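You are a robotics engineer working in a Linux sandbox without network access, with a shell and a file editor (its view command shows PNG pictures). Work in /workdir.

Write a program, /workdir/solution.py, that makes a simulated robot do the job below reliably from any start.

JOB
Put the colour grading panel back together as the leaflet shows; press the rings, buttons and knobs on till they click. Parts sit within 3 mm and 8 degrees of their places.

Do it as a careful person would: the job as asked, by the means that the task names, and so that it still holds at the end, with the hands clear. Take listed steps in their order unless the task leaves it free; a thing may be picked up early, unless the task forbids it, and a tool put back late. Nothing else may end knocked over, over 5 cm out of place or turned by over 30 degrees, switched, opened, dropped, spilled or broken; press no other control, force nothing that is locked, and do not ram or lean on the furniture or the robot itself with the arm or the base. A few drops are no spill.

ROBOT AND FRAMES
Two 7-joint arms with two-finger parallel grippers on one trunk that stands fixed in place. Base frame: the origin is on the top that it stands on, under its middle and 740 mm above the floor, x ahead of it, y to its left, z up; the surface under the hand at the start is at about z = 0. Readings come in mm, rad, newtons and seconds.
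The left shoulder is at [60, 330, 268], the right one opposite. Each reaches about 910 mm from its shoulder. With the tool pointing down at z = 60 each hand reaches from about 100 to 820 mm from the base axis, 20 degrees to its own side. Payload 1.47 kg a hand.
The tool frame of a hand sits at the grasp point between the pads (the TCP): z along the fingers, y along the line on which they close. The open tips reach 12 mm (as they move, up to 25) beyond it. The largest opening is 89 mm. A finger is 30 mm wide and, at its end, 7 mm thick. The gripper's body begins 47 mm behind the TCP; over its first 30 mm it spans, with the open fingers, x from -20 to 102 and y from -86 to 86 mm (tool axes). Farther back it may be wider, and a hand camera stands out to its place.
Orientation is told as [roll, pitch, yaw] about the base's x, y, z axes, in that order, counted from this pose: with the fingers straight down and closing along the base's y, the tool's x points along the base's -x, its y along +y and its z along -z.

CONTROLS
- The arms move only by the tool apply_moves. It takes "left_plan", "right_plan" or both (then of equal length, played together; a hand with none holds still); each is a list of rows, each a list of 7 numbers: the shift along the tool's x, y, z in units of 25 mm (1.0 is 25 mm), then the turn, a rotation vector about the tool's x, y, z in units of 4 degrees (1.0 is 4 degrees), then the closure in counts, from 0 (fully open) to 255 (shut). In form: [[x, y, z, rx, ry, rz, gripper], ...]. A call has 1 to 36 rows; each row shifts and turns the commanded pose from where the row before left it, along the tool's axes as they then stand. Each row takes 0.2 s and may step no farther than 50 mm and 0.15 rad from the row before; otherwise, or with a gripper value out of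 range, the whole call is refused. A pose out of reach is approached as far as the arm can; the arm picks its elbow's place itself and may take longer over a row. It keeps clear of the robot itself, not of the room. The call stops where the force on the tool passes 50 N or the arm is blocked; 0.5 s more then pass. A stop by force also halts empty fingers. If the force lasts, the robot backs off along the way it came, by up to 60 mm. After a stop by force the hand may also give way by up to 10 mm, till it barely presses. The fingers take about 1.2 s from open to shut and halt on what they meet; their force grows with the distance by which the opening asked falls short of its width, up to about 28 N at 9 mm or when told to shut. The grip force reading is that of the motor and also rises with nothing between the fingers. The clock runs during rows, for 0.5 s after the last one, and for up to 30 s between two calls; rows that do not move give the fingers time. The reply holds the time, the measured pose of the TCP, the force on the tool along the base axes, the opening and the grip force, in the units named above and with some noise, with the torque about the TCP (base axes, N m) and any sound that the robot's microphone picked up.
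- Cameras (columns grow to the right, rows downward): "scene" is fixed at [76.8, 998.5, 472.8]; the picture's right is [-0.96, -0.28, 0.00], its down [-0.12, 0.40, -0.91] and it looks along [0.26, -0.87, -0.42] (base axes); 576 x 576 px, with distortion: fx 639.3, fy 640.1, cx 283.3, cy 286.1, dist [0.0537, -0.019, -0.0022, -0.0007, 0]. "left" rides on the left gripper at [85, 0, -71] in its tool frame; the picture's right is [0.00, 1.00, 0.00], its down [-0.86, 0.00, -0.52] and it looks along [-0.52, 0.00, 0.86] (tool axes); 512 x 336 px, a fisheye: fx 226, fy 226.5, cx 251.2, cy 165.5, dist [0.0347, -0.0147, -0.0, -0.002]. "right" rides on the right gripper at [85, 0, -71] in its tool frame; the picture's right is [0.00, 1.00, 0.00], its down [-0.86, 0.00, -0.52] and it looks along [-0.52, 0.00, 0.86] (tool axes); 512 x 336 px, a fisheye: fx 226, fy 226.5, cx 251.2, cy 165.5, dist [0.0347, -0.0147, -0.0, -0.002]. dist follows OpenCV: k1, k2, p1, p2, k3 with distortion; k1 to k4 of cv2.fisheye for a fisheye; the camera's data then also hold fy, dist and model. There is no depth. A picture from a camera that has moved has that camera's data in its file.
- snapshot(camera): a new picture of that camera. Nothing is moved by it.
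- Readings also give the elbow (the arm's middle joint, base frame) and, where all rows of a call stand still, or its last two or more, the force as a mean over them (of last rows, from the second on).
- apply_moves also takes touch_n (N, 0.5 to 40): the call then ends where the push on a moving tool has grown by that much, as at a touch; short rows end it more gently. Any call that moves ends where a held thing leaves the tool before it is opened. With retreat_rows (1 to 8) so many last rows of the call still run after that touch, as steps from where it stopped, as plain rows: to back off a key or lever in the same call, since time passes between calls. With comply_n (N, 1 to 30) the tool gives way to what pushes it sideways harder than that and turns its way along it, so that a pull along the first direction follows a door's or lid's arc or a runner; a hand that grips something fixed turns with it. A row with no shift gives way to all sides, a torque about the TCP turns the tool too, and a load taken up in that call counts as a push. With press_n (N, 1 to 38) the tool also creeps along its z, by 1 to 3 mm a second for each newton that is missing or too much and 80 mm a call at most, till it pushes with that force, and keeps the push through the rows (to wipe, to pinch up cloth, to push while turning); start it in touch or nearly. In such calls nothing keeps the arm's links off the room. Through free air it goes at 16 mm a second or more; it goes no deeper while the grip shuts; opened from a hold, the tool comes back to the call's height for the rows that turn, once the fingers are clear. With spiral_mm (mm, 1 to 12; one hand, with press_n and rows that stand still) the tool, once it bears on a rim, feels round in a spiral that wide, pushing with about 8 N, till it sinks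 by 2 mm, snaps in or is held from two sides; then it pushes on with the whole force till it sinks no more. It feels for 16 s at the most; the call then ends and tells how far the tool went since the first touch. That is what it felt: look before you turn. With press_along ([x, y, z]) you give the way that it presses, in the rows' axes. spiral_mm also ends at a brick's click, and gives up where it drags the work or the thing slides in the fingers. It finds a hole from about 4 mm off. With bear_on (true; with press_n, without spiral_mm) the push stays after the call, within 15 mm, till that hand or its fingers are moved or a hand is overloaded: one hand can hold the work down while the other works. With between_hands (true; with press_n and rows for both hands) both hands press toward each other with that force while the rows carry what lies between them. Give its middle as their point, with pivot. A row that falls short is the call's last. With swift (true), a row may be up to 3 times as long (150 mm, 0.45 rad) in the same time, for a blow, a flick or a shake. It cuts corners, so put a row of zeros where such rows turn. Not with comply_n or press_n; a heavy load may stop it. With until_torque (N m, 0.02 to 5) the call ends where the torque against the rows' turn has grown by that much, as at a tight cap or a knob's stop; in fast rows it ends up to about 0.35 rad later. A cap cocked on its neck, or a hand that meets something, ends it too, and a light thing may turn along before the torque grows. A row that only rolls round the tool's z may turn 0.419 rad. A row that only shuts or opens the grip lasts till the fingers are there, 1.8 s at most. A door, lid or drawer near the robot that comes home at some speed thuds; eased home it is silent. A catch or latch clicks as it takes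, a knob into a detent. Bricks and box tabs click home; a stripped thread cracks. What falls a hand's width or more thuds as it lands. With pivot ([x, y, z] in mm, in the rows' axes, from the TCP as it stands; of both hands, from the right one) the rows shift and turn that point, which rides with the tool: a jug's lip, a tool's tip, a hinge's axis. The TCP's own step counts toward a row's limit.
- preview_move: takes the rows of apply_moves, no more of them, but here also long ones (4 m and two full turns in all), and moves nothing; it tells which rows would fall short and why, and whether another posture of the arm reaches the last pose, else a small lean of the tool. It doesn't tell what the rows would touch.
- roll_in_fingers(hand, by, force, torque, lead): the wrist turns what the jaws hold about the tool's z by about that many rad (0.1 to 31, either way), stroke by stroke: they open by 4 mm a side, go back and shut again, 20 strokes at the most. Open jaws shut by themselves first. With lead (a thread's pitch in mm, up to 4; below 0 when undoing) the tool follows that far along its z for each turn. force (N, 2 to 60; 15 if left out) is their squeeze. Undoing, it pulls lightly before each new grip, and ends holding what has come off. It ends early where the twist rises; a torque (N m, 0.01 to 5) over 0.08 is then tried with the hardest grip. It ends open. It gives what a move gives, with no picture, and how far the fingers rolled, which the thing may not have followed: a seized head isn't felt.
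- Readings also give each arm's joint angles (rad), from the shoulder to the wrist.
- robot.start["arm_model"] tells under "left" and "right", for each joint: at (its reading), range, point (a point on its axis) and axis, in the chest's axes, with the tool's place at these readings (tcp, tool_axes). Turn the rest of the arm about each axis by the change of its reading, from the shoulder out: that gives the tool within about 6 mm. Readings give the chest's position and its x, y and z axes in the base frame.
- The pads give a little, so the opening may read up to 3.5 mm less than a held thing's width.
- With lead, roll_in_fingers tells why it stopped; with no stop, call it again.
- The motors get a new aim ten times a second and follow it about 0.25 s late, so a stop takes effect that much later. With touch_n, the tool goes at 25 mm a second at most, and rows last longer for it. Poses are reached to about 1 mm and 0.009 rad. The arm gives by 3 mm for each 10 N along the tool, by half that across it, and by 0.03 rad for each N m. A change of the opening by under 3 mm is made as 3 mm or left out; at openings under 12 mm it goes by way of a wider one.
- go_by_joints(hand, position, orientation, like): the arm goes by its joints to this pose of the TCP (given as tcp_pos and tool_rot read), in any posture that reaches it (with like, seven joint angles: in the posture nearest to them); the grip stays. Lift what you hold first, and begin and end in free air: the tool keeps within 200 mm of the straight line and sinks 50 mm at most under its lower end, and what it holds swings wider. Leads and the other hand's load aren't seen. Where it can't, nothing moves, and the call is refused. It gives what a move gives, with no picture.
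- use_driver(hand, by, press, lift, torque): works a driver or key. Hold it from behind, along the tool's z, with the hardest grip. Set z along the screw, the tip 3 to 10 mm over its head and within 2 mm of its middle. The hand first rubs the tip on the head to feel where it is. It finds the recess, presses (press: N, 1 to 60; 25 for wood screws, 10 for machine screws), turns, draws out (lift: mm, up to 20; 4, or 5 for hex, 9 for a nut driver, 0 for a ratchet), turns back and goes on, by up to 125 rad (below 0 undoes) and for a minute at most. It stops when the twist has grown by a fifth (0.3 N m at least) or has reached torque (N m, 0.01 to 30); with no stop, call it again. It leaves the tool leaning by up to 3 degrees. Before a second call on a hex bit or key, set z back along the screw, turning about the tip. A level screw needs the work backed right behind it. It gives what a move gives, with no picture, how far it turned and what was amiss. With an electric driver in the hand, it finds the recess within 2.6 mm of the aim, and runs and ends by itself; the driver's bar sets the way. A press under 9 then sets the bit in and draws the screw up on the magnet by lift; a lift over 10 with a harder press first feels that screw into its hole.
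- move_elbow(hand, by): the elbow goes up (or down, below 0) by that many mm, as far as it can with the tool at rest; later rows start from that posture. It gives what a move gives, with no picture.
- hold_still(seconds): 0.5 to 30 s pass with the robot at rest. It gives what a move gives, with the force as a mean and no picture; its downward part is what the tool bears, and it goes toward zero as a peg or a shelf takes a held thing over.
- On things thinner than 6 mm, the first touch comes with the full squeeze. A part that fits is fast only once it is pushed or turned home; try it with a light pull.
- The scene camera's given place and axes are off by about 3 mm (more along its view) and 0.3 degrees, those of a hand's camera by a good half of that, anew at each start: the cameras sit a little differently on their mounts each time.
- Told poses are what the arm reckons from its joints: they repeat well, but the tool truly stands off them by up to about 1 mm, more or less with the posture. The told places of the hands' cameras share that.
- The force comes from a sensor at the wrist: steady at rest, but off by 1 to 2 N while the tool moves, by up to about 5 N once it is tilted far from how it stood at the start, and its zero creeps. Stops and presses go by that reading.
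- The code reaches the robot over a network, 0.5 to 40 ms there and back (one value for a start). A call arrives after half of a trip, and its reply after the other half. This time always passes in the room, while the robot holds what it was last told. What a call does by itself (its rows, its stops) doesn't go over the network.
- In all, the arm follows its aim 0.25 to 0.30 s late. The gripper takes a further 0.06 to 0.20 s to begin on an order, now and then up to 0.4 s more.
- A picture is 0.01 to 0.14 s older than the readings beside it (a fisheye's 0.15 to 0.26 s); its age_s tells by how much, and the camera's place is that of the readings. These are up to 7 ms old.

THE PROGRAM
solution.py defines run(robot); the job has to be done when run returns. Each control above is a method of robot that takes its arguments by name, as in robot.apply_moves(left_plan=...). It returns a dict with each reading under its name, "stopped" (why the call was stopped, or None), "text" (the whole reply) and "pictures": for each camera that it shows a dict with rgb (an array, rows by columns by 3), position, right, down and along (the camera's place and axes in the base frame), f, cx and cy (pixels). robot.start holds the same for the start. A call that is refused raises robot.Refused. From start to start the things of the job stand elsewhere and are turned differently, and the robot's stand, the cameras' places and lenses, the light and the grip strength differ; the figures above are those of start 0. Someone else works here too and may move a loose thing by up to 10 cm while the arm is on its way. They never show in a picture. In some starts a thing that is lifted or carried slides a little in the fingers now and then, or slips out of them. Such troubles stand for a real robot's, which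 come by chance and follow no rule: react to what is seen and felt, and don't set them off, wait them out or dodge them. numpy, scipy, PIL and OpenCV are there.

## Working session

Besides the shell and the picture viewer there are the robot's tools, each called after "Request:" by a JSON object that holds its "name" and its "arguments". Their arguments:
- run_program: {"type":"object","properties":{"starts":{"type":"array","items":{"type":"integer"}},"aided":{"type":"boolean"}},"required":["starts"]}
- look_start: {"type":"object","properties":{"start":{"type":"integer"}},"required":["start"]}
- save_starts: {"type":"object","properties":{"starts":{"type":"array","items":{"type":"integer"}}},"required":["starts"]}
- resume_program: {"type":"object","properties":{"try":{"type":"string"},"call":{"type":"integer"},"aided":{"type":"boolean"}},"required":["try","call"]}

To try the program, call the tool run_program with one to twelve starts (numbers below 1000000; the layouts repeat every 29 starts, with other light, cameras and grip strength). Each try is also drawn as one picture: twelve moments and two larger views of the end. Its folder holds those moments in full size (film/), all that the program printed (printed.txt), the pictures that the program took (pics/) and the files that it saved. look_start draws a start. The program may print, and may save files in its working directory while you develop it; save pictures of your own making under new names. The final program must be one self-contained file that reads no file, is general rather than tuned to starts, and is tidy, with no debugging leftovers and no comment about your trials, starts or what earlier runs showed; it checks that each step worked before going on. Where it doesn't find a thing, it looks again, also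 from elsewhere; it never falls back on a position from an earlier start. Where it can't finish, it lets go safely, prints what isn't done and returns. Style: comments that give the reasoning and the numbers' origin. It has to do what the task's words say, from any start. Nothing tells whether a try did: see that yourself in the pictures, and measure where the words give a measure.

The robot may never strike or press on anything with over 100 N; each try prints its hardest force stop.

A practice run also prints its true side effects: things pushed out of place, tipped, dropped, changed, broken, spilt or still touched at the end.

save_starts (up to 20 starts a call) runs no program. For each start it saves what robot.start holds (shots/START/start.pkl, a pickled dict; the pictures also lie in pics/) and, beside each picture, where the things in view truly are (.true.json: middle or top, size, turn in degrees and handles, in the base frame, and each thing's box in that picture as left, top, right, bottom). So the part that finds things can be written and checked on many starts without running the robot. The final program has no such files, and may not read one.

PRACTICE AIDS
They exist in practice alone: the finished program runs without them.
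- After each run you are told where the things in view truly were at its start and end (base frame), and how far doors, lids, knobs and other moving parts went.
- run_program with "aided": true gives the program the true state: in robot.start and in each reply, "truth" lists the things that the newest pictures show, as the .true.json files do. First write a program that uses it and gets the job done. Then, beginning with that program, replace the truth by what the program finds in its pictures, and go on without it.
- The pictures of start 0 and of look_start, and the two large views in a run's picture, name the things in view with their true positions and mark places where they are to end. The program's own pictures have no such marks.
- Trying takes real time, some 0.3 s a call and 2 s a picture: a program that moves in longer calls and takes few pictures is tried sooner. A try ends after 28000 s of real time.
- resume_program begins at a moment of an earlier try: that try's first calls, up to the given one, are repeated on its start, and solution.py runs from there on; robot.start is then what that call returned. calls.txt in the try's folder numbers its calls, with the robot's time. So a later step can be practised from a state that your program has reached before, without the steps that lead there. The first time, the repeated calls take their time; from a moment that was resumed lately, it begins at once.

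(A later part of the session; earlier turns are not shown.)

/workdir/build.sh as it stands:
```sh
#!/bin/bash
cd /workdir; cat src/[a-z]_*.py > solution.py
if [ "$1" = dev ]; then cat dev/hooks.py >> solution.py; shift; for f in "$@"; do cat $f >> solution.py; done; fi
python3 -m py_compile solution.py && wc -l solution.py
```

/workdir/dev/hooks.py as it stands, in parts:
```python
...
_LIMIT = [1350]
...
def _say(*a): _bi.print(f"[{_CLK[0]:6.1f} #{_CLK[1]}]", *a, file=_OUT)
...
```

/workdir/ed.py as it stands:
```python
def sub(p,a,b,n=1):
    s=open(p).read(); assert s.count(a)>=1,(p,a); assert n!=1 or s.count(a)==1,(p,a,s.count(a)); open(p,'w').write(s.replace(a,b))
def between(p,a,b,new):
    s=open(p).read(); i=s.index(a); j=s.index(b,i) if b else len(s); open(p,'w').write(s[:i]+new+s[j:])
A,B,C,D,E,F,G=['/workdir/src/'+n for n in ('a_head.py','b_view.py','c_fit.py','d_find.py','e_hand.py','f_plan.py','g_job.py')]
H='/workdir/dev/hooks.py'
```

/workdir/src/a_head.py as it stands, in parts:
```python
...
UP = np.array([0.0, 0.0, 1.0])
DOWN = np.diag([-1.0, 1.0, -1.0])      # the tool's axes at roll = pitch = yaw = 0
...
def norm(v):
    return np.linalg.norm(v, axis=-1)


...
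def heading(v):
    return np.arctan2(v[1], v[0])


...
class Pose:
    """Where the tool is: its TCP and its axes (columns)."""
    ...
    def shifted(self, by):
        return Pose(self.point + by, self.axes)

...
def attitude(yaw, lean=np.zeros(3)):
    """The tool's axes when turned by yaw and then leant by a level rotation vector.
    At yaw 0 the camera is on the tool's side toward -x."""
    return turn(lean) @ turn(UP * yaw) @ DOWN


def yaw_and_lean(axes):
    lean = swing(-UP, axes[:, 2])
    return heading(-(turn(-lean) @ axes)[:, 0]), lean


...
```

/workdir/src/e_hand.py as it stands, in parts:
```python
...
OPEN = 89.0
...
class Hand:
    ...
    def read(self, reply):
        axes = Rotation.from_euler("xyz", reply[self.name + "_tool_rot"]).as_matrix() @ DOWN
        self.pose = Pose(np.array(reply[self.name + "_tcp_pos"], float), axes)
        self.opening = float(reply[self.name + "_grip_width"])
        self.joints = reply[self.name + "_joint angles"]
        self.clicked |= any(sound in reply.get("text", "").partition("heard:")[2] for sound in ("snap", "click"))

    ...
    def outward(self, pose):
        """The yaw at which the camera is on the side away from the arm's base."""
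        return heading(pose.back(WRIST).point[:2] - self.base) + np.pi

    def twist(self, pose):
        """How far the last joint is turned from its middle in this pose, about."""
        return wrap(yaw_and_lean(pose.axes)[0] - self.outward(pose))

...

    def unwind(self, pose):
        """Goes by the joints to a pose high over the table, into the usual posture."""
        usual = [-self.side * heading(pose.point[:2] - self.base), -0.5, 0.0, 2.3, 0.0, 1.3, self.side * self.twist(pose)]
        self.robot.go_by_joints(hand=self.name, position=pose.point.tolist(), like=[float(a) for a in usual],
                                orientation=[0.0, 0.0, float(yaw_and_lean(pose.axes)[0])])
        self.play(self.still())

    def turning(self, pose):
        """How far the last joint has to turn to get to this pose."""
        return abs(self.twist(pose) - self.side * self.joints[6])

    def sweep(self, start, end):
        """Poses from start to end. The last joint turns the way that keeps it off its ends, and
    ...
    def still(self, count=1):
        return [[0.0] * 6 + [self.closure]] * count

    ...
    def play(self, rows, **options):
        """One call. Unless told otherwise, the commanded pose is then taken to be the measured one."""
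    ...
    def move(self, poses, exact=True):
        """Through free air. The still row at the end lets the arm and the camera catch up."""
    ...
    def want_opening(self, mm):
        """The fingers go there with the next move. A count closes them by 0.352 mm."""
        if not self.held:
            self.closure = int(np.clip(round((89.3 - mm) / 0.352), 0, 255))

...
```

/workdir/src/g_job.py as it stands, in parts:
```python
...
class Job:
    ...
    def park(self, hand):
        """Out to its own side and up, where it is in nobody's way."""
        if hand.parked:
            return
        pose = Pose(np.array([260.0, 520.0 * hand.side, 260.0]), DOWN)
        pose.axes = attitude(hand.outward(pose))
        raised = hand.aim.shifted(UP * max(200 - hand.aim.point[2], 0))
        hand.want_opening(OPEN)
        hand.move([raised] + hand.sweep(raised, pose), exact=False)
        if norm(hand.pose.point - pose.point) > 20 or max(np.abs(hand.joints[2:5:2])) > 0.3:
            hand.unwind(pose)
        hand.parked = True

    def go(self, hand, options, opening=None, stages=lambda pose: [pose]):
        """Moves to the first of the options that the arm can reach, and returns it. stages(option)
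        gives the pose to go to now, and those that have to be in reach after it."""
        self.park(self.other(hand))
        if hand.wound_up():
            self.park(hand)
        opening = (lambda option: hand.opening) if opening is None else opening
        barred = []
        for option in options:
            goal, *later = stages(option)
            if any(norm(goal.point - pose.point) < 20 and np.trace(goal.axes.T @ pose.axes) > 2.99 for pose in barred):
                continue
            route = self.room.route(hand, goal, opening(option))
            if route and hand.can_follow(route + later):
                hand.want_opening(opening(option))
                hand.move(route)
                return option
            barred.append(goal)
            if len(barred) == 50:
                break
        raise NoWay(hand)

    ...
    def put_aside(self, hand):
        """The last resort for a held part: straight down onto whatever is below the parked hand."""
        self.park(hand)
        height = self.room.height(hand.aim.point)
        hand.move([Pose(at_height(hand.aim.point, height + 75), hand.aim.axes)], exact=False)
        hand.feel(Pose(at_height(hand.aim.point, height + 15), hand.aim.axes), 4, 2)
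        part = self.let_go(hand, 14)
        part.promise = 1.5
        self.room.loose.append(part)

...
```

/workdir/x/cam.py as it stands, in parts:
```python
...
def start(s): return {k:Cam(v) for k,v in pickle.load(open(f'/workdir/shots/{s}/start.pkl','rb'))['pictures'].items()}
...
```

```bash
cd /workdir; tail -32 runs/021_start40/log.txt | grep -v "loose:" | cut -c1-260; tail -22 runs/021_start40/calls.txt
```

```text
[ 625.7 #406]   preview right hand would fall short: row 13, 14, 15 (row 13: the arm would meet the other arm; short by 10.0 mm and 0.0 rad; no clear posture reaches the last
[ 625.7 #407]   preview right hand would fall short: row 13 (row 13: the arm would meet the other arm; short by 5.0 mm and 0.017 rad; another posture of the arm reaches the l
[ 625.7 #408]   preview right hand would fall short: row 13 (row 13: the arm would meet the other arm; short by 4.0 mm and 0.0 rad; another posture of the arm reaches the las
[ 625.7 #409]   preview right hand would fall short: row 13, 14, 15 (row 13: the arm would meet the other arm; short by 10.0 mm and 0.017 rad; no clear posture reaches the la
[ 625.7 #410]   preview right hand would fall short: row 14, 15 (row 14: the arm would meet the other arm; short by 11.0 mm and 0.0 rad; another posture of the arm reaches th
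[ 631.0 #412] INJECT silver knob 17 27 [240.7 138.6 114.8]
[ 633.5 #413] !! silver knob: the silver knob has slipped out of the fingers
[ 640.6 #416] unwind right <[ 260. -520.  260.] y136 l0> -> None [-0.6, -0.7, -0.2, 2.6, -0.1, 1.3, 0.1] (0.0s)
[ 640.6 #416] recover right <seat silver knob -140> -> None (0.0s)
[ 645.2 #418] go left -> <[265.1 219.9 150. ] y73 l0> [0.4, -0.8, 0.1, 2.9, 0.1, 1.0, -1.4] (0.0s)
[ 648.2 #421] go left -> <[374.8 220.  150. ] y74 l0> [0.3, -0.4, 0.1, 2.6, 0.0, 0.9, -1.5] (0.0s)
[ 651.6 #424] go left -> <[287.5 319.7 150. ] y74 l0> [0.1, -0.8, -0.1, 2.9, -0.1, 1.0, -1.7] (0.0s)
[ 654.9 #427] go left -> <[213.4 158.3 150. ] y14 l0> [0.7, -0.8, 0.1, 2.9, 0.1, 1.0, -2.1] (0.0s)
[ 658.1 #430] go left -> <[302.3  87.1 150. ] y44 l0> [0.6, -0.3, 0.2, 2.6, 0.1, 0.9, -1.7] (0.0s)
[ 658.1 #431] hunt <seat silver knob -140> [240.8 138.4 115.2] -> None (8.0s)
[ 669.9 #434] go right -> <[226.9  15.5  95. ] y-133 l0> [0.2, -0.1, 0.9, 2.5, 0.1, 0.7, 0.2] (0.0s)
[ 671.9 #437] go right -> <[311.1  98.5 107.5] y-163 l14> [0.4, 0.5, 0.7, 1.8, -0.3, 1.2, 1.0] (0.0s)
[ 671.9 #438] examine right <silver knob [285.2  77.4  55.8] T101 sh0.23 ld1 pr0.87> -> <silver knob [284.3  77.3  54.3] T90 sh0.28 ld1 pr0.87> (0.4s)
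[ 679.7 #440] go right -> <grasp <[279.9  75.   76.5] y27 l0> w20.000000000000007 o33.00000000000001 dFalse> [-0.3, 0.7, 1.5, 2.2, -0.8, 1.1, -2.0] (1.6s)
[ 683.0 #443]   call right {'touch_n': 4.5} [280.9, 75.0, 76.3] F [0.7, 0.3, -1.0] w 32.8 None
[ 687.1 #445]   call right {'touch_n': 6} [280.2, 74.7, 96.1] F [0.7, 0.2, -1.3] w 19.9 None
[ 687.1 #445] pick right <silver knob [284.3  77.3  54.3] T90 sh0.28 ld1 pr0.87> <seat silver knob -140> -> <grasp <[279.9  75.   76.5] y27 l0> w20.000000000000007 o33.00000000000001 dFalse> (2.2s)
[ 695.2 #447] !! silver knob: it found no way there; nothing moved
[ 701.6 #457] recover right <seat silver knob -140> -> None (0.6s)
[ 701.6 #457] !! Stopped: it found no way there; nothing moved
[ 702.7 #459] !! Not done: silver knob, silver knob, red knob, green knob, blue knob, silver knob
[ 702.7 #459] !! clock 703 calls 459 pics 90 real 1312 cpu 82
431 658.1 s snapshot
432 665.7 s apply_moves
433 665.7 s preview_move
434 669.9 s apply_moves
435 669.9 s snapshot
436 670.0 s preview_move
437 671.9 s apply_moves
438 671.9 s snapshot
439 674.0 s preview_move
440 679.7 s apply_moves
441 679.8 s preview_move
442 679.8 s snapshot
443 683.0 s apply_moves
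444 684.6 s apply_moves
445 687.1 s apply_moves
446 695.2 s apply_moves
447 696.7 s apply_moves
448 697.8 s apply_moves
449 699.3 s apply_moves
450 700.4 s apply_moves
451 701.6 s apply_moves
452 702.7 s apply_moves
```

```bash
cd /workdir && cat > dev/x4.py <<'E'
def experiment(robot):
    h = Hand(robot, 'right'); h.closure = 255
    _say(h.pose.point, np.round(h.joints, 2), robot.start['right_elbow'], robot.start['left_tcp_pos'], robot.start['left_elbow'], robot.start['text'][-300:])
    def un(pt):
        pose = Pose(np.array(pt, float), DOWN); pose.axes = attitude(h.outward(pose))
        try: h.unwind(pose); return True
        except robot.Refused as e: _say('refused', pt, e)
    if un((260, -520, 260)): return
    for by in (200, 200):
        try:
            r = robot.move_elbow(hand='right', by=by); h.read(r); h.aim = h.pose
            _say('elbow', by, h.pose.point, np.round(h.joints, 2), r['right_elbow'], r['clock'])
        except robot.Refused as e: _say('elbow refused', e)
    for pt in ((260, -520, 260), (330, -560, 330), (420, -450, 330), (400, -330, 400)):
        if un(pt): return
E
./build.sh dev dev/x4.py
```

```text
2328 solution.py
```

Request:
{"name": "resume_program", "arguments": {"try": "021_start40", "call": 446}}

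```text
start 40: the program ran to its end; ended at 697 s after 7 calls; force stops 0; side effects: gp knob1 is still touched; picture: runs/022_start40/film.png
truly, at the start (base frame, mm): grading panel middle [335.0, 133.0, 32.0], turned 0.0 degrees; teal trackball middle [360.0, 435.0, 33.0], turned -90.0 degrees; white trackball middle [445.0, 345.0, 33.0], turned -90.0 degrees; orange trackball middle [246.0, 312.0, 32.0], turned 1.0 degrees; trackball ring middle [270.0, 435.0, 17.0], turned -90.0 degrees; trackball ring middle [360.0, 345.0, 17.0], turned -90.0 degrees; trackball ring middle [450.0, 435.0, 17.0], turned -90.0 degrees; silver panel knob middle [378.0, -345.0, 10.0], turned -2.0 degrees; silver panel knob middle [494.0, -187.0, 19.0], turned -53.0 degrees; red panel knob middle [437.0, -306.0, 19.0], turned 66.0 degrees; green panel knob middle [166.0, -233.0, 9.0], turned 168.0 degrees; blue panel knob middle [516.0, -134.0, 19.0], turned -46.0 degrees; silver panel knob middle [341.0, -313.0, 19.0], turned -20.0 degrees; white panel button middle [275.0, -302.0, 16.0], turned 28.0 degrees; yellow panel button middle [117.0, -136.0, 6.0], turned -175.0 degrees; red panel button middle [162.0, -128.0, 6.0], turned -36.0 degrees
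truly, at the end (base frame, mm): grading panel middle [332.0, 132.0, 32.0], turned 0.0 degrees; teal trackball middle [216.0, 87.0, 40.0], turned 11.0 degrees; white trackball middle [331.0, 86.0, 41.0], turned -151.0 degrees; orange trackball middle [446.0, 86.0, 42.0], turned 24.0 degrees; trackball ring middle [216.0, 87.0, 49.0], turned -170.0 degrees; trackball ring middle [446.0, 86.0, 51.0], turned -35.0 degrees; trackball ring middle [331.0, 86.0, 50.0], turned -110.0 degrees; silver panel knob middle [378.0, -345.0, 10.0], turned -2.0 degrees; silver panel knob middle [258.0, -517.0, 237.0], turned 48.0 degrees; red panel knob middle [437.0, -306.0, 19.0], turned 66.0 degrees; green panel knob middle [166.0, -233.0, 9.0], turned 168.0 degrees; blue panel knob middle [516.0, -134.0, 19.0], turned -46.0 degrees; silver panel knob middle [341.0, -313.0, 19.0], turned -20.0 degrees; white panel button middle [444.0, 154.0, 50.0], turned 90.0 degrees; yellow panel button middle [276.0, 155.0, 49.0], turned 89.0 degrees; red panel button middle [332.0, 154.0, 50.0], turned 0.0 degrees
clock 697 calls 7 pics 0 real 7 cpu 1
```

```bash
cd /workdir && cat runs/022_start40/log.txt | cut -c1-520; grep -h "unwind" runs/02[01]_*/log.txt | sed 's/.*None //' | cut -d'(' -f1 | sort | uniq -c | sort -rn | head -20
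```

```text
[   0.0 #0] [ 260.5 -520.1  260.4] [-2.72  1.14  2.38  2.49 -0.68  1.63  0.74] [-153.1, -464.9, 425.0] [259.7, 520.6, 259.3] [-61.1, 237.9, 524.0] 9.9
right_grip_force: 28.0
right_joint angles: [-2.721, 1.138, 2.375, 2.491, -0.682, 1.632, 0.742]
right_elbow: [-153.1, -464.9, 425.0]
right joints allow a turn about the tool's z of: [2.443, -4.538]
chest position: [-0.1, -0.0, 267.9]
chest axes: [[1.0, 0.0, 0.0], [0.0, 1.0, 0.0], [0.0, 0.0, 1.0]]
[   0.0 #1] refused (260, -520, 260) it found no way there; nothing moved
[ 696.4 #2] elbow 200 [ 260.5 -519.8  260.2] [-3.05  0.91  2.52  2.52 -0.48  1.44  0.5 ] [-142.1, -378.9, 481.1] 696.4
[ 697.2 #3] elbow 200 [ 260.6 -519.8  260.2] [-3.05  0.91  2.52  2.52 -0.48  1.44  0.51] [-142.1, -378.9, 481.1] 697.2
[ 697.2 #4] refused (260, -520, 260) it found no way there; nothing moved
[ 697.2 #5] refused (330, -560, 330) it found no way there; nothing moved
[ 697.2 #6] refused (420, -450, 330) it found no way there; nothing moved
[ 697.2 #7] refused (400, -330, 400) it found no way there; nothing moved
[ 697.2 #7] !! clock 697 calls 7 pics 0 real 7 cpu 1
    121 [-0.6, -0.7, -0.2, 2.6, -0.1, 1.3, 0.1] 
      5 [-0.6, -0.7, -0.2, 2.5, -0.1, 1.3, 0.1] 
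      2 [-0.6, -0.7, -0.1, 2.6, -0.1, 1.3, 0.1] 
      2 [-0.5, -0.7, -0.2, 2.6, -0.1, 1.3, 0.1] 
      1 [-0.6, -0.7, -0.1, 2.5, -0.1, 1.3, 0.1] 
```

```bash
cd /workdir && cat > dev/x4.py <<'E'
def experiment(robot):
    h = Hand(robot, 'right'); h.closure = 255
    def P(pt):
        pose = Pose(np.array(pt, float), DOWN); pose.axes = attitude(h.outward(pose)); return pose
    def un(pt):
        try: h.unwind(P(pt)); return True
        except robot.Refused as e: _say('refused', pt, e)
    h.move(h.sweep(h.aim, P((440, -600, 300))), exact=False); _say(h.pose.point, np.round(h.joints, 2))
    if not un((440, -600, 300)):
        r = robot.move_elbow(hand='right', by=200); h.read(r); h.aim = h.pose
        _say('elbow', h.pose.point, np.round(h.joints, 2), r['right_elbow'], r['clock'])
        un((440, -600, 300))
    un((260, -520, 260))
E
./build.sh dev dev/x4.py
```

```text
2326 solution.py
```

Request:
{"name": "resume_program", "arguments": {"try": "021_start40", "call": 446}}

```text
start 40: the program ran to its end; ended at 703 s after 5 calls; force stops 0; side effects: gp knob1 is still touched; picture: runs/023_start40/film.png
truly, at the start (base frame, mm): grading panel middle [335.0, 133.0, 32.0], turned 0.0 degrees; teal trackball middle [360.0, 435.0, 33.0], turned -90.0 degrees; white trackball middle [445.0, 345.0, 33.0], turned -90.0 degrees; orange trackball middle [246.0, 312.0, 32.0], turned 1.0 degrees; trackball ring middle [270.0, 435.0, 17.0], turned -90.0 degrees; trackball ring middle [360.0, 345.0, 17.0], turned -90.0 degrees; trackball ring middle [450.0, 435.0, 17.0], turned -90.0 degrees; silver panel knob middle [378.0, -345.0, 10.0], turned -2.0 degrees; silver panel knob middle [494.0, -187.0, 19.0], turned -53.0 degrees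; red panel knob middle [437.0, -306.0, 19.0], turned 66.0 degrees; green panel knob middle [166.0, -233.0, 9.0], turned 168.0 degrees; blue panel knob middle [516.0, -134.0, 19.0], turned -46.0 degrees; silver panel knob middle [341.0, -313.0, 19.0], turned -20.0 degrees; white panel button middle [275.0, -302.0, 16.0], turned 28.0 degrees; yellow panel button middle [117.0, -136.0, 6.0], turned -175.0 degrees; red panel button middle [162.0, -128.0, 6.0], turned -36.0 degrees
truly, at the end (base frame, mm): grading panel middle [332.0, 132.0, 32.0], turned 0.0 degrees; teal trackball middle [216.0, 87.0, 40.0], turned 11.0 degrees; white trackball middle [331.0, 86.0, 41.0], turned -151.0 degrees; orange trackball middle [446.0, 86.0, 42.0], turned 24.0 degrees; trackball ring middle [216.0, 87.0, 49.0], turned -170.0 degrees; trackball ring middle [446.0, 86.0, 51.0], turned -35.0 degrees; trackball ring middle [331.0, 86.0, 50.0], turned -110.0 degrees; silver panel knob middle [378.0, -345.0, 10.0], turned -2.0 degrees; silver panel knob middle [257.0, -517.0, 237.0], turned 47.0 degrees; red panel knob middle [437.0, -306.0, 19.0], turned 66.0 degrees; green panel knob middle [166.0, -233.0, 9.0], turned 168.0 degrees; blue panel knob middle [516.0, -134.0, 19.0], turned -46.0 degrees; silver panel knob middle [341.0, -313.0, 19.0], turned -20.0 degrees; white panel button middle [444.0, 154.0, 50.0], turned 90.0 degrees; yellow panel button middle [276.0, 155.0, 49.0], turned 89.0 degrees; red panel button middle [332.0, 154.0, 50.0], turned 0.0 degrees
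clock 703 calls 5 pics 0 real 21 cpu 0
```

```bash
cd /workdir && cat runs/023_start40/log.txt | cut -c1-520
```

```text
[ 697.0 #1] [ 438.9 -600.5  300.3] [-2.04  0.7   1.83  1.84 -0.66  1.52  0.52]
[ 701.0 #3] unwind right <[ 440. -600.  300.] y145 l0> -> None [-0.3, -0.0, -0.4, 1.9, -0.0, 1.3, 0.0] (0.0s)
[ 703.2 #5] unwind right <[ 260. -520.  260.] y136 l0> -> None [-0.6, -0.7, -0.2, 2.6, -0.1, 1.3, 0.1] (0.0s)
[ 703.2 #5] !! clock 703 calls 5 pics 0 real 21 cpu 0
```

```bash
cd /workdir && python3 - <<'E'
exec(open('ed.py').read())
between(E,'    def unwind(self, pose):','    def turning','''    def facing_out(self, x, y, z):
        """The pose at this place on the hand's own side, pointing down, with the last joint in its middle."""
        point = np.array([x, y * self.side, z], float)
        return Pose(point, attitude(self.outward(Pose(point, DOWN))))

    def unwind(self, pose):
        """Goes by the joints to a pose high over the table, into the usual posture. False if it can't."""
        usual = [-self.side * heading(pose.point[:2] - self.base), -0.5, 0, 2.3, 0, 1.3, self.side * self.twist(pose)]
        try:
            self.robot.go_by_joints(hand=self.name, position=pose.point.tolist(), like=[float(a) for a in usual],
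                                    orientation=[0.0, 0.0, float(yaw_and_lean(pose.axes)[0])])
        except self.robot.Refused:
            return False
        self.play(self.still())
        return True

''')
between(G,"        pose = Pose(np.array([260.0, 520.0 * hand.side","    def go(self",'''        rest, upright = hand.facing_out(260, 520, 260), hand.facing_out(440, 600, 300)
        raised = hand.aim.shifted(UP * max(200 - hand.aim.point[2], 0))
        hand.want_opening(OPEN)
        hand.move([raised] + hand.sweep(raised, rest), exact=False)
        askew = norm(hand.pose.point - rest.point) > 20 or max(np.abs(hand.joints[2:5:2])) > 0.3
        if askew and not hand.unwind(rest):
            # The shoulder has flipped over. It can turn back only where the upper arm stands upright.
            hand.move(hand.sweep(hand.aim, upright), exact=False)
            hand.unwind(upright)
            hand.move(hand.sweep(hand.aim, rest), exact=False)
        hand.parked = True

''')
sub(G,'''below the parked hand."""
        self.park(hand)
''','''below the parked hand."""
        with contextlib.suppress(Trouble):
            self.park(hand)
''')
E
cat > dev/br.py <<'E'
SLIP_KINDS = DO_KINDS = ('ball', 'ring'); _LIMIT[0] = 1300
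E
./build.sh dev dev/br.py dev/slip.py
```

```text
2355 solution.py
```

Request:
{"name": "run_program", "arguments": {"starts": [45,46,47,49,50,51,52,53,61,67,68,69], "aided": true}}

```text
start 45: the program ran to its end; ended at 636 s after 363 calls; force stops 0; side effects: none; picture: runs/024_start45/film.png
truly, at the start (base frame, mm): grading panel middle [290.0, 100.0, 33.0], turned -90.0 degrees; teal trackball middle [310.0, 435.0, 33.0], turned -90.0 degrees; white trackball middle [395.0, 345.0, 33.0], turned -90.0 degrees; orange trackball middle [209.0, 315.0, 32.0], turned 90.0 degrees; trackball ring middle [220.0, 435.0, 17.0], turned -90.0 degrees; trackball ring middle [310.0, 345.0, 17.0], turned -90.0 degrees; trackball ring middle [400.0, 435.0, 17.0], turned -90.0 degrees; silver panel knob middle [373.0, -319.0, 19.0], turned 150.0 degrees; silver panel knob middle [440.0, -283.0, 19.0], turned -106.0 degrees; red panel knob middle [424.0, -165.0, 19.0], turned -161.0 degrees; green panel knob middle [164.0, -341.0, 9.0], turned -69.0 degrees; blue panel knob middle [299.0, -285.0, 19.0], turned -36.0 degrees; silver panel knob middle [279.0, -152.0, 19.0], turned 141.0 degrees; white panel button middle [223.0, -200.0, 16.0], turned -74.0 degrees; yellow panel button middle [238.0, -280.0, 16.0], turned 114.0 degrees; red panel button middle [155.0, -208.0, 16.0], turned -103.0 degrees
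truly, at the end (base frame, mm): grading panel middle [290.0, 101.0, 33.0], turned -90.0 degrees; teal trackball middle [244.0, 216.0, 42.0], turned 156.0 degrees; white trackball middle [245.0, 101.0, 42.0], turned -150.0 degrees; orange trackball middle [244.0, -13.0, 42.0], turned 60.0 degrees; trackball ring middle [244.0, 101.0, 51.0], turned -157.0 degrees; trackball ring middle [245.0, 216.0, 51.0], turned -132.0 degrees; trackball ring middle [244.0, -14.0, 51.0], turned -110.0 degrees; silver panel knob middle [373.0, -319.0, 19.0], turned 150.0 degrees; silver panel knob middle [440.0, -283.0, 19.0], turned -106.0 degrees; red panel knob middle [424.0, -165.0, 19.0], turned -161.0 degrees; green panel knob middle [164.0, -341.0, 9.0], turned -69.0 degrees; blue panel knob middle [299.0, -285.0, 19.0], turned -36.0 degrees; silver panel knob middle [278.0, -152.0, 19.0], turned 141.0 degrees; white panel button middle [223.0, -200.0, 16.0], turned -74.0 degrees; yellow panel button middle [238.0, -280.0, 16.0], turned 114.0 degrees; red panel button middle [155.0, -208.0, 16.0], turned -103.0 degrees
orange ball: the orange ball has slipped out of the fingers
white ball: the white ball has slipped out of the fingers
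teal ball: the teal ball has slipped out of the fingers
silver ring: the silver ring has slipped out of the fingers
silver ring: the silver ring has slipped out of the fingers
silver ring: the silver ring has slipped out of the fingers
Not done: white button, yellow button, red button, green button, white button, silver knob, silver knob, red knob, green knob, blue knob, silver knob
clock 636 calls 363 pics 71 real 1313 cpu 142

start 46: the program ran to its end; ended at 1314 s after 470 calls; force stops 0; side effects: none; picture: runs/024_start46/film.png
truly, at the start (base frame, mm): grading panel middle [340.0, 100.0, 33.0], turned -90.0 degrees; teal trackball middle [360.0, 435.0, 33.0], turned -90.0 degrees; white trackball middle [445.0, 345.0, 33.0], turned -90.0 degrees; orange trackball middle [275.0, 345.0, 33.0], turned -90.0 degrees; trackball ring middle [270.0, 435.0, 17.0], turned -90.0 degrees; trackball ring middle [360.0, 345.0, 17.0], turned -90.0 degrees; trackball ring middle [443.0, 448.0, 17.0], turned 29.0 degrees; silver panel knob middle [466.0, -121.0, 19.0], turned 72.0 degrees; silver panel knob middle [337.0, -344.0, 10.0], turned -4.0 degrees; red panel knob middle [387.0, -275.0, 19.0], turned -91.0 degrees; green panel knob middle [165.0, -119.0, 10.0], turned 91.0 degrees; blue panel knob middle [499.0, -272.0, 19.0], turned 74.0 degrees; silver panel knob middle [508.0, -171.0, 19.0], turned -47.0 degrees; white panel button middle [242.0, -304.0, 16.0], turned -29.0 degrees; yellow panel button middle [305.0, -206.0, 16.0], turned -94.0 degrees; red panel button middle [265.0, -171.0, 16.0], turned 108.0 degrees
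truly, at the end (base frame, mm): grading panel middle [338.0, 100.0, 33.0], turned -90.0 degrees; teal trackball middle [294.0, 215.0, 42.0], turned -141.0 degrees; white trackball middle [293.0, 100.0, 42.0], turned -151.0 degrees; orange trackball middle [292.0, -15.0, 42.0], turned 57.0 degrees; trackball ring middle [292.0, -15.0, 51.0], turned -171.0 degrees; trackball ring middle [490.0, 424.0, 17.0], turned 97.0 degrees; trackball ring middle [292.0, 100.0, 51.0], turned -45.0 degrees; silver panel knob middle [466.0, -121.0, 19.0], turned 72.0 degrees; silver panel knob middle [337.0, -344.0, 10.0], turned -4.0 degrees; red panel knob middle [387.0, -275.0, 19.0], turned -91.0 degrees; green panel knob middle [165.0, -119.0, 10.0], turned 91.0 degrees; blue panel knob middle [499.0, -272.0, 19.0], turned 74.0 degrees; silver panel knob middle [508.0, -171.0, 19.0], turned -47.0 degrees; white panel button middle [242.0, -304.0, 16.0], turned -29.0 degrees; yellow panel button middle [305.0, -206.0, 16.0], turned -94.0 degrees; red panel button middle [265.0, -171.0, 16.0], turned 108.0 degrees
no way there
silver ring: the left hand finds no way there
silver ring: the left hand finds no way there
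silver ring: the left hand finds no way there
silver ring: the left hand finds no way there
silver ring: the left hand finds no way there
silver ring: the left hand finds no way there
silver ring: the left hand finds no way there
silver ring: the left hand finds no way there
silver ring: the left hand finds no way there
Traceback (most recent call last):
  File "solution.py", line 2166, in fill
    self.attempt(seat, self.candidates(seat)[0], failed, shunned)
    ~~~~~~~~~~~~^^^^^^^^^^^^^^^^^^^^^^^^^^^^^^^^^^^^^^^^^^^^^^^^^
  File "solution.py", line 2155, in attempt
    if not (self.pick(hand, part, seat, failed).direct and self.insert(hand, seat)):
            ~~~~~~~~~^^^^^^^^^^^^^^^^^^^^^^^^^^
  File "solution.py", line 2260, in w
    r = fn(*a, **k)
  File "solution.py", line 1916, in pick
    grasp = self.go(hand, choices(), lambda g: g.opening, lambda g: [g.pose.back(HOVER), g.pose])
  File "solution.py", line 2260, in w
    r = fn(*a, **k)
  File "solution.py", line 1703, in go
    raise NoWay(hand)
<run_path>.NoWay: the left hand finds no way there

During handling of the above exception, another exception occurred:

Traceback (most recent call last):
  File "solution.py", line 2323, in run
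    try: (globals().get('experiment') or _run0)(_Robot(robot))
         ~~~~~~~~~~~~~~~~~~~~~~~~~~~~~~~~~~~~~~^^^^^^^^^^^^^^^
  File "solution.py", line 2227, in run
    job.assemble()
    ~~~~~~~~~~~~^^
  File "solution.py", line 2207, in assemble
    self.fill(seat)
    ~~~~~~~~~^^^^^^
  File "solution.py", line 2175, in fill
    self.recover(hand, seat)
    ~~~~~~~~~~~~^^^^^^^^^^^^
  File "solution.py", line 2260, in w
    r = fn(*a, **k)
  File "solution.py", line 2123, in recover
    hand.move([hand.aim.back(25)], exact=False)
    ~~~~~~~~~^^^^^^^^^^^^^^^^^^^^^^^^^^^^^^^^^^
  File "solution.py", line 2351, in _mv
    return _mv0(self, poses, exact)
  File "solution.py", line 1312, in move
    stopped = self.play(rows[first:first + 36])["stopped"]
              ~~~~~~~~~^^^^^^^^^^^^^^^^^^^^^^^^
  File "solution.py", line 1288, in play
    reply = self.robot.apply_moves(**{self.name + "_plan": rows}, **options)
  File "solution.py", line 2311, in w
    if _CLK[0] > _LIMIT[0]: raise RuntimeError('DEV clock limit')
                            ^^^^^^^^^^^^^^^^^^^^^^^^^^^^^^^^^^^^^
RuntimeError: DEV clock limit

clock 1314 calls 471 pics 94 real 2692 cpu 699

start 47: the program ran to its end; ended at 1142 s after 727 calls; force stops 0; side effects: none; picture: runs/024_start47/film.png
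truly, at the start (base frame, mm): grading panel middle [340.0, 100.0, 33.0], turned -90.0 degrees; teal trackball middle [360.0, 435.0, 33.0], turned -90.0 degrees; white trackball middle [445.0, 345.0, 33.0], turned -90.0 degrees; orange trackball middle [237.0, 324.0, 32.0], turned -40.0 degrees; trackball ring middle [270.0, 435.0, 17.0], turned -90.0 degrees; trackball ring middle [360.0, 345.0, 17.0], turned -90.0 degrees; trackball ring middle [183.0, 232.0, 15.0], turned -104.0 degrees; silver panel knob middle [480.0, -154.0, 19.0], turned -152.0 degrees; silver panel knob middle [522.0, -223.0, 19.0], turned -57.0 degrees; red panel knob middle [527.0, -139.0, 19.0], turned -133.0 degrees; green panel knob middle [270.0, -351.0, 9.0], turned 60.0 degrees; blue panel knob middle [446.0, -233.0, 19.0], turned 99.0 degrees; silver panel knob middle [368.0, -231.0, 19.0], turned -43.0 degrees; white panel button middle [185.0, -330.0, 10.0], turned 158.0 degrees; yellow panel button middle [219.0, -274.0, 16.0], turned -171.0 degrees; red panel button middle [136.0, -199.0, 6.0], turned -126.0 degrees
truly, at the end (base frame, mm): grading panel middle [340.0, 100.0, 33.0], turned -90.0 degrees; teal trackball middle [294.0, 216.0, 42.0], turned -123.0 degrees; white trackball middle [295.0, 100.0, 42.0], turned -54.0 degrees; orange trackball middle [173.0, 233.0, 29.0], turned -97.0 degrees; trackball ring middle [294.0, 100.0, 51.0], turned -158.0 degrees; trackball ring middle [294.0, 215.0, 51.0], turned 120.0 degrees; trackball ring middle [177.0, 233.0, 13.0], turned -98.0 degrees; silver panel knob middle [480.0, -154.0, 19.0], turned -152.0 degrees; silver panel knob middle [522.0, -223.0, 19.0], turned -57.0 degrees; red panel knob middle [527.0,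 -139.0, 19.0], turned -133.0 degrees; green panel knob middle [270.0, -351.0, 9.0], turned 60.0 degrees; blue panel knob middle [446.0, -233.0, 19.0], turned 99.0 degrees; silver panel knob middle [368.0, -231.0, 19.0], turned -43.0 degrees; white panel button middle [185.0, -330.0, 10.0], turned 158.0 degrees; yellow panel button middle [219.0, -274.0, 16.0], turned -171.0 degrees; red panel button middle [136.0, -199.0, 6.0], turned -126.0 degrees
orange ball: the orange ball has slipped out of the fingers
orange ball: the orange ball has moved
orange ball: the orange ball has moved
orange ball: the orange ball has moved
orange ball: the orange ball has moved
orange ball: the orange ball has moved
orange ball: the orange ball has moved
orange ball: the orange ball has moved
orange ball: the orange ball has moved
white ball: the white ball has slipped out of the fingers
teal ball: the teal ball has slipped out of the fingers
orange ball: the orange ball has moved
orange ball: the orange ball has moved
orange ball: the orange ball has moved
orange ball: the orange ball has moved
orange ball: the orange ball has moved
orange ball: the orange ball has moved
orange ball: the orange ball has moved
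orange ball: the orange ball has moved
orange ball: the orange ball has moved
orange ball: the orange ball has moved
orange ball: the orange ball has moved
orange ball: the orange ball has moved
orange ball: the orange ball has moved
orange ball: the orange ball has moved
orange ball: the orange ball has moved
orange ball: the orange ball has moved
orange ball: the orange ball has moved
orange ball: the orange ball has moved
silver ring: the silver ring has slipped out of the fingers
silver ring: the silver ring has slipped out of the fingers
orange ball: the orange ball has moved
orange ball: the orange ball has moved
orange ball: the orange ball has moved
orange ball: the orange ball has moved
orange ball: the orange ball has moved
orange ball: the orange ball has moved
orange ball: the orange ball has moved
orange ball: the orange ball has moved
orange ball: the orange ball has moved
orange ball: the orange ball has moved
orange ball: the orange ball has moved
orange ball: the orange ball has moved
orange ball: the orange ball has moved
orange ball: the orange ball has moved
orange ball: the orange ball has moved
orange ball: the orange ball has moved
orange ball: the orange ball has moved
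orange ball: the orange ball has moved
Not done: orange ball, silver ring, white button, yellow button, red button, green button, white button, silver knob, silver knob, red knob, green knob, blue knob, silver knob
clock 1142 calls 727 pics 150 real 2057 cpu 213

start 49: the program ran to its end; ended at 1309 s after 527 calls; force stops 0; side effects: gp ball teal on the floor; picture: runs/024_start49/film.png
truly, at the start (base frame, mm): grading panel middle [340.0, -50.0, 33.0], turned -90.0 degrees; teal trackball middle [360.0, 285.0, 33.0], turned -90.0 degrees; white trackball middle [445.0, 195.0, 33.0], turned -90.0 degrees; orange trackball middle [254.0, 171.0, 32.0], turned -167.0 degrees; trackball ring middle [270.0, 285.0, 17.0], turned -90.0 degrees; trackball ring middle [360.0, 195.0, 17.0], turned -90.0 degrees; trackball ring middle [427.0, 305.0, 17.0], turned 85.0 degrees; silver panel knob middle [512.0, -333.0, 19.0], turned -98.0 degrees; silver panel knob middle [496.0, -375.0, 19.0], turned 114.0 degrees; red panel knob middle [381.0, -301.0, 19.0], turned -22.0 degrees; green panel knob middle [229.0, -490.0, 10.0], turned -180.0 degrees; blue panel knob middle [359.0, -451.0, 19.0], turned 101.0 degrees; silver panel knob middle [446.0, -279.0, 19.0], turned -99.0 degrees; white panel button middle [210.0, -340.0, 16.0], turned 146.0 degrees; yellow panel button middle [249.0, -427.0, 16.0], turned -12.0 degrees; red panel button middle [192.0, -459.0, 16.0], turned -40.0 degrees
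truly, at the end (base frame, mm): grading panel middle [340.0, -50.0, 33.0], turned -90.0 degrees; white trackball middle [293.0, -50.0, 42.0], turned -81.0 degrees; orange trackball middle [294.0, -164.0, 42.0], turned -134.0 degrees; trackball ring middle [270.0, 286.0, 17.0], turned -90.0 degrees; trackball ring middle [360.0, 195.0, 17.0], turned -90.0 degrees; trackball ring middle [427.0, 305.0, 17.0], turned 85.0 degrees; silver panel knob middle [512.0, -333.0, 19.0], turned -98.0 degrees; silver panel knob middle [496.0, -375.0, 19.0], turned 114.0 degrees; red panel knob middle [381.0, -301.0, 19.0], turned -22.0 degrees; green panel knob middle [229.0, -490.0, 10.0], turned -180.0 degrees; blue panel knob middle [359.0, -451.0, 19.0], turned 101.0 degrees; silver panel knob middle [446.0, -279.0, 19.0], turned -99.0 degrees; white panel button middle [210.0, -340.0, 16.0], turned 146.0 degrees; yellow panel button middle [249.0, -427.0, 16.0], turned -12.0 degrees; red panel button middle [192.0, -459.0, 16.0], turned -40.0 degrees; green panel button middle [300.0, -354.0, 16.0], turned -140.0 degrees
orange ball: the orange ball has slipped out of the fingers
white ball: the white ball has slipped out of the fingers
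teal ball: the teal ball has slipped out of the fingers
Traceback (most recent call last):
  File "solution.py", line 2323, in run
    try: (globals().get('experiment') or _run0)(_Robot(robot))
         ~~~~~~~~~~~~~~~~~~~~~~~~~~~~~~~~~~~~~~^^^^^^^^^^^^^^^
  File "solution.py", line 2227, in run
    job.assemble()
    ~~~~~~~~~~~~^^
  File "solution.py", line 2207, in assemble
    self.fill(seat)
    ~~~~~~~~~^^^^^^
  File "solution.py", line 2166, in fill
    self.attempt(seat, self.candidates(seat)[0], failed, shunned)
    ~~~~~~~~~~~~^^^^^^^^^^^^^^^^^^^^^^^^^^^^^^^^^^^^^^^^^^^^^^^^^
  File "solution.py", line 2144, in attempt
    part = self.examine(hand, part)
  File "solution.py", line 2278, in _ex
    r = _ex0(self, hand, part); t = _true((r or part).middle)
  File "solution.py", line 2260, in w
    r = fn(*a, **k)
  File "solution.py", line 1871, in examine
    views.append(self.view_of(hand, guess.middle, offset))
                 ~~~~~~~~~~~~^^^^^^^^^^^^^^^^^^^^^^^^^^^^
  File "solution.py", line 1706, in view_of
    self.go(hand, viewpoints(hand, self.room, target, offset, height), lambda pose: OPEN)
    ~~~~~~~^^^^^^^^^^^^^^^^^^^^^^^^^^^^^^^^^^^^^^^^^^^^^^^^^^^^^^^^^^^^^^^^^^^^^^^^^^^^^^
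  File "solution.py", line 2260, in w
    r = fn(*a, **k)
  File "solution.py", line 1696, in go
    if route and hand.can_follow(route + later):
                 ~~~~~~~~~~~~~~~^^^^^^^^^^^^^^^
  File "solution.py", line 1280, in can_follow
    reply = self.robot.preview_move(**{self.name + "_plan": self.rows(thinned, None)})
  File "solution.py", line 2311, in w
    if _CLK[0] > _LIMIT[0]: raise RuntimeError('DEV clock limit')
                            ^^^^^^^^^^^^^^^^^^^^^^^^^^^^^^^^^^^^^
RuntimeError: DEV clock limit

clock 1309 calls 528 pics 162 real 2998 cpu 645

start 50: the program ran to its end; ended at 479 s after 311 calls; force stops 0; side effects: none; picture: runs/024_start50/film.png
truly, at the start (base frame, mm): grading panel middle [338.0, 2.0, 33.0], turned -90.0 degrees; teal trackball middle [359.0, 337.0, 33.0], turned -90.0 degrees; white trackball middle [444.0, 247.0, 33.0], turned -90.0 degrees; orange trackball middle [235.0, 227.0, 32.0], turned -86.0 degrees; trackball ring middle [282.0, 332.0, 17.0], turned 138.0 degrees; trackball ring middle [359.0, 247.0, 17.0], turned -90.0 degrees; trackball ring middle [449.0, 337.0, 17.0], turned -90.0 degrees; silver panel knob middle [484.0, -387.0, 19.0], turned -58.0 degrees; silver panel knob middle [390.0, -222.0, 19.0], turned 93.0 degrees; red panel knob middle [552.0, -267.0, 10.0], turned 91.0 degrees; green panel knob middle [210.0, -396.0, 19.0], turned 58.0 degrees; blue panel knob middle [435.0, -310.0, 19.0], turned -171.0 degrees; silver panel knob middle [350.0, -390.0, 19.0], turned 2.0 degrees; white panel button middle [119.0, -243.0, 6.0], turned -50.0 degrees; yellow panel button middle [228.0, -308.0, 16.0], turned -73.0 degrees; red panel button middle [249.0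, -391.0, 16.0], turned -57.0 degrees
truly, at the end (base frame, mm): grading panel middle [338.0, 2.0, 33.0], turned -90.0 degrees; teal trackball middle [293.0, 117.0, 42.0], turned -130.0 degrees; white trackball middle [292.0, 3.0, 42.0], turned -140.0 degrees; orange trackball middle [292.0, -113.0, 42.0], turned 9.0 degrees; trackball ring middle [293.0, 117.0, 51.0], turned 120.0 degrees; trackball ring middle [292.0, -113.0, 51.0], turned -128.0 degrees; trackball ring middle [292.0, 2.0, 51.0], turned -54.0 degrees; silver panel knob middle [484.0, -387.0, 19.0], turned -58.0 degrees; silver panel knob middle [390.0, -222.0, 19.0], turned 93.0 degrees; red panel knob middle [552.0, -267.0, 10.0], turned 91.0 degrees; green panel knob middle [210.0, -396.0, 19.0], turned 58.0 degrees; blue panel knob middle [435.0, -310.0, 19.0], turned -171.0 degrees; silver panel knob middle [350.0, -390.0, 19.0], turned 2.0 degrees; white panel button middle [119.0, -243.0, 6.0], turned -50.0 degrees; yellow panel button middle [228.0, -308.0, 16.0], turned -73.0 degrees; red panel button middle [249.0, -391.0, 16.0], turned -57.0 degrees
orange ball: the orange ball has slipped out of the fingers
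white ball: the white ball has slipped out of the fingers
teal ball: the teal ball has slipped out of the fingers
silver ring: the silver ring has slipped out of the fingers
silver ring: the silver ring has slipped out of the fingers
silver ring: the silver ring has slipped out of the fingers
Not done: white button, yellow button, red button, green button, white button, silver knob, silver knob, red knob, green knob, blue knob, silver knob
clock 479 calls 311 pics 64 real 912 cpu 71

start 51: the program ran to its end; ended at 1303 s after 499 calls; force stops 0; side effects: gp ball orange on the floor; picture: runs/024_start51/film.png
truly, at the start (base frame, mm): grading panel middle [340.0, 50.0, 33.0], turned -90.0 degrees; teal trackball middle [194.0, 263.0, 32.0], turned 98.0 degrees; white trackball middle [445.0, 295.0, 33.0], turned -90.0 degrees; orange trackball middle [191.0, 117.0, 32.0], turned 115.0 degrees; trackball ring middle [270.0, 385.0, 17.0], turned -90.0 degrees; trackball ring middle [360.0, 295.0, 17.0], turned -90.0 degrees; trackball ring middle [438.0, 385.0, 17.0], turned 82.0 degrees; silver panel knob middle [340.0, -367.0, 19.0], turned -146.0 degrees; silver panel knob middle [502.0, -194.0, 19.0], turned 21.0 degrees; red panel knob middle [414.0, -204.0, 19.0], turned -33.0 degrees; green panel knob middle [174.0, -288.0, 9.0], turned -60.0 degrees; blue panel knob middle [456.0, -173.0, 19.0], turned 114.0 degrees; silver panel knob middle [405.0, -302.0, 19.0], turned 145.0 degrees; white panel button middle [204.0, -151.0, 16.0], turned -35.0 degrees; yellow panel button middle [286.0, -252.0, 16.0], turned 82.0 degrees; red panel button middle [222.0, -366.0, 16.0], turned -146.0 degrees
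truly, at the end (base frame, mm): grading panel middle [340.0, 50.0, 33.0], turned -90.0 degrees; teal trackball middle [294.0, 165.0, 42.0], turned -116.0 degrees; white trackball middle [295.0, 50.0, 42.0], turned -122.0 degrees; trackball ring middle [270.0, 385.0, 17.0], turned -90.0 degrees; trackball ring middle [360.0, 295.0, 17.0], turned -90.0 degrees; trackball ring middle [438.0, 385.0, 17.0], turned 82.0 degrees; silver panel knob middle [340.0, -367.0, 19.0], turned -146.0 degrees; silver panel knob middle [502.0, -194.0, 19.0], turned 21.0 degrees; red panel knob middle [414.0, -204.0, 19.0], turned -33.0 degrees; green panel knob middle [174.0, -288.0, 9.0], turned -60.0 degrees; blue panel knob middle [456.0, -173.0, 19.0], turned 114.0 degrees; silver panel knob middle [405.0, -302.0, 19.0], turned 145.0 degrees; white panel button middle [204.0, -151.0, 16.0], turned -35.0 degrees; yellow panel button middle [286.0, -252.0, 16.0], turned 82.0 degrees; red panel button middle [222.0, -366.0, 16.0], turned -146.0 degrees; green panel button middle [276.0, -337.0, 16.0], turned -137.0 degrees
orange ball: the orange ball has slipped out of the fingers
white ball: the white ball has slipped out of the fingers
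teal ball: the teal ball has slipped out of the fingers
Traceback (most recent call last):
  File "solution.py", line 2323, in run
    try: (globals().get('experiment') or _run0)(_Robot(robot))
         ~~~~~~~~~~~~~~~~~~~~~~~~~~~~~~~~~~~~~~^^^^^^^^^^^^^^^
  File "solution.py", line 2227, in run
    job.assemble()
    ~~~~~~~~~~~~^^
  File "solution.py", line 2207, in assemble
    self.fill(seat)
    ~~~~~~~~~^^^^^^
  File "solution.py", line 2164, in fill
    if not next(searches, False):
           ~~~~^^^^^^^^^^^^^^^^^
  File "solution.py", line 1823, in searches
    self.look_over(np.array([x, y * hand.side, 0.0]))
    ~~~~~~~~~~~~~~^^^^^^^^^^^^^^^^^^^^^^^^^^^^^^^^^^^
  File "solution.py", line 1801, in look_over
    self.note_parts([self.view_of(hand, at_height(point, MAT_TOP), height=150.0)], on_panel=True)
                     ~~~~~~~~~~~~^^^^^^^^^^^^^^^^^^^^^^^^^^^^^^^^^^^^^^^^^^^^^^^
  File "solution.py", line 1707, in view_of
    return hand.look()
           ~~~~~~~~~^^
  File "solution.py", line 2300, in _look
    rep = self.robot.snapshot(camera=self.name); pic = rep["pictures"][self.name]; _TR[0] = rep.get('truth')
  File "solution.py", line 2311, in w
    if _CLK[0] > _LIMIT[0]: raise RuntimeError('DEV clock limit')
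                            ^^^^^^^^^^^^^^^^^^^^^^^^^^^^^^^^^^^^^
RuntimeError: DEV clock limit

clock 1303 calls 500 pics 154 real 2904 cpu 736

start 52: the program ran to its end; ended at 493 s after 297 calls; force stops 0; side effects: none; picture: runs/024_start52/film.png
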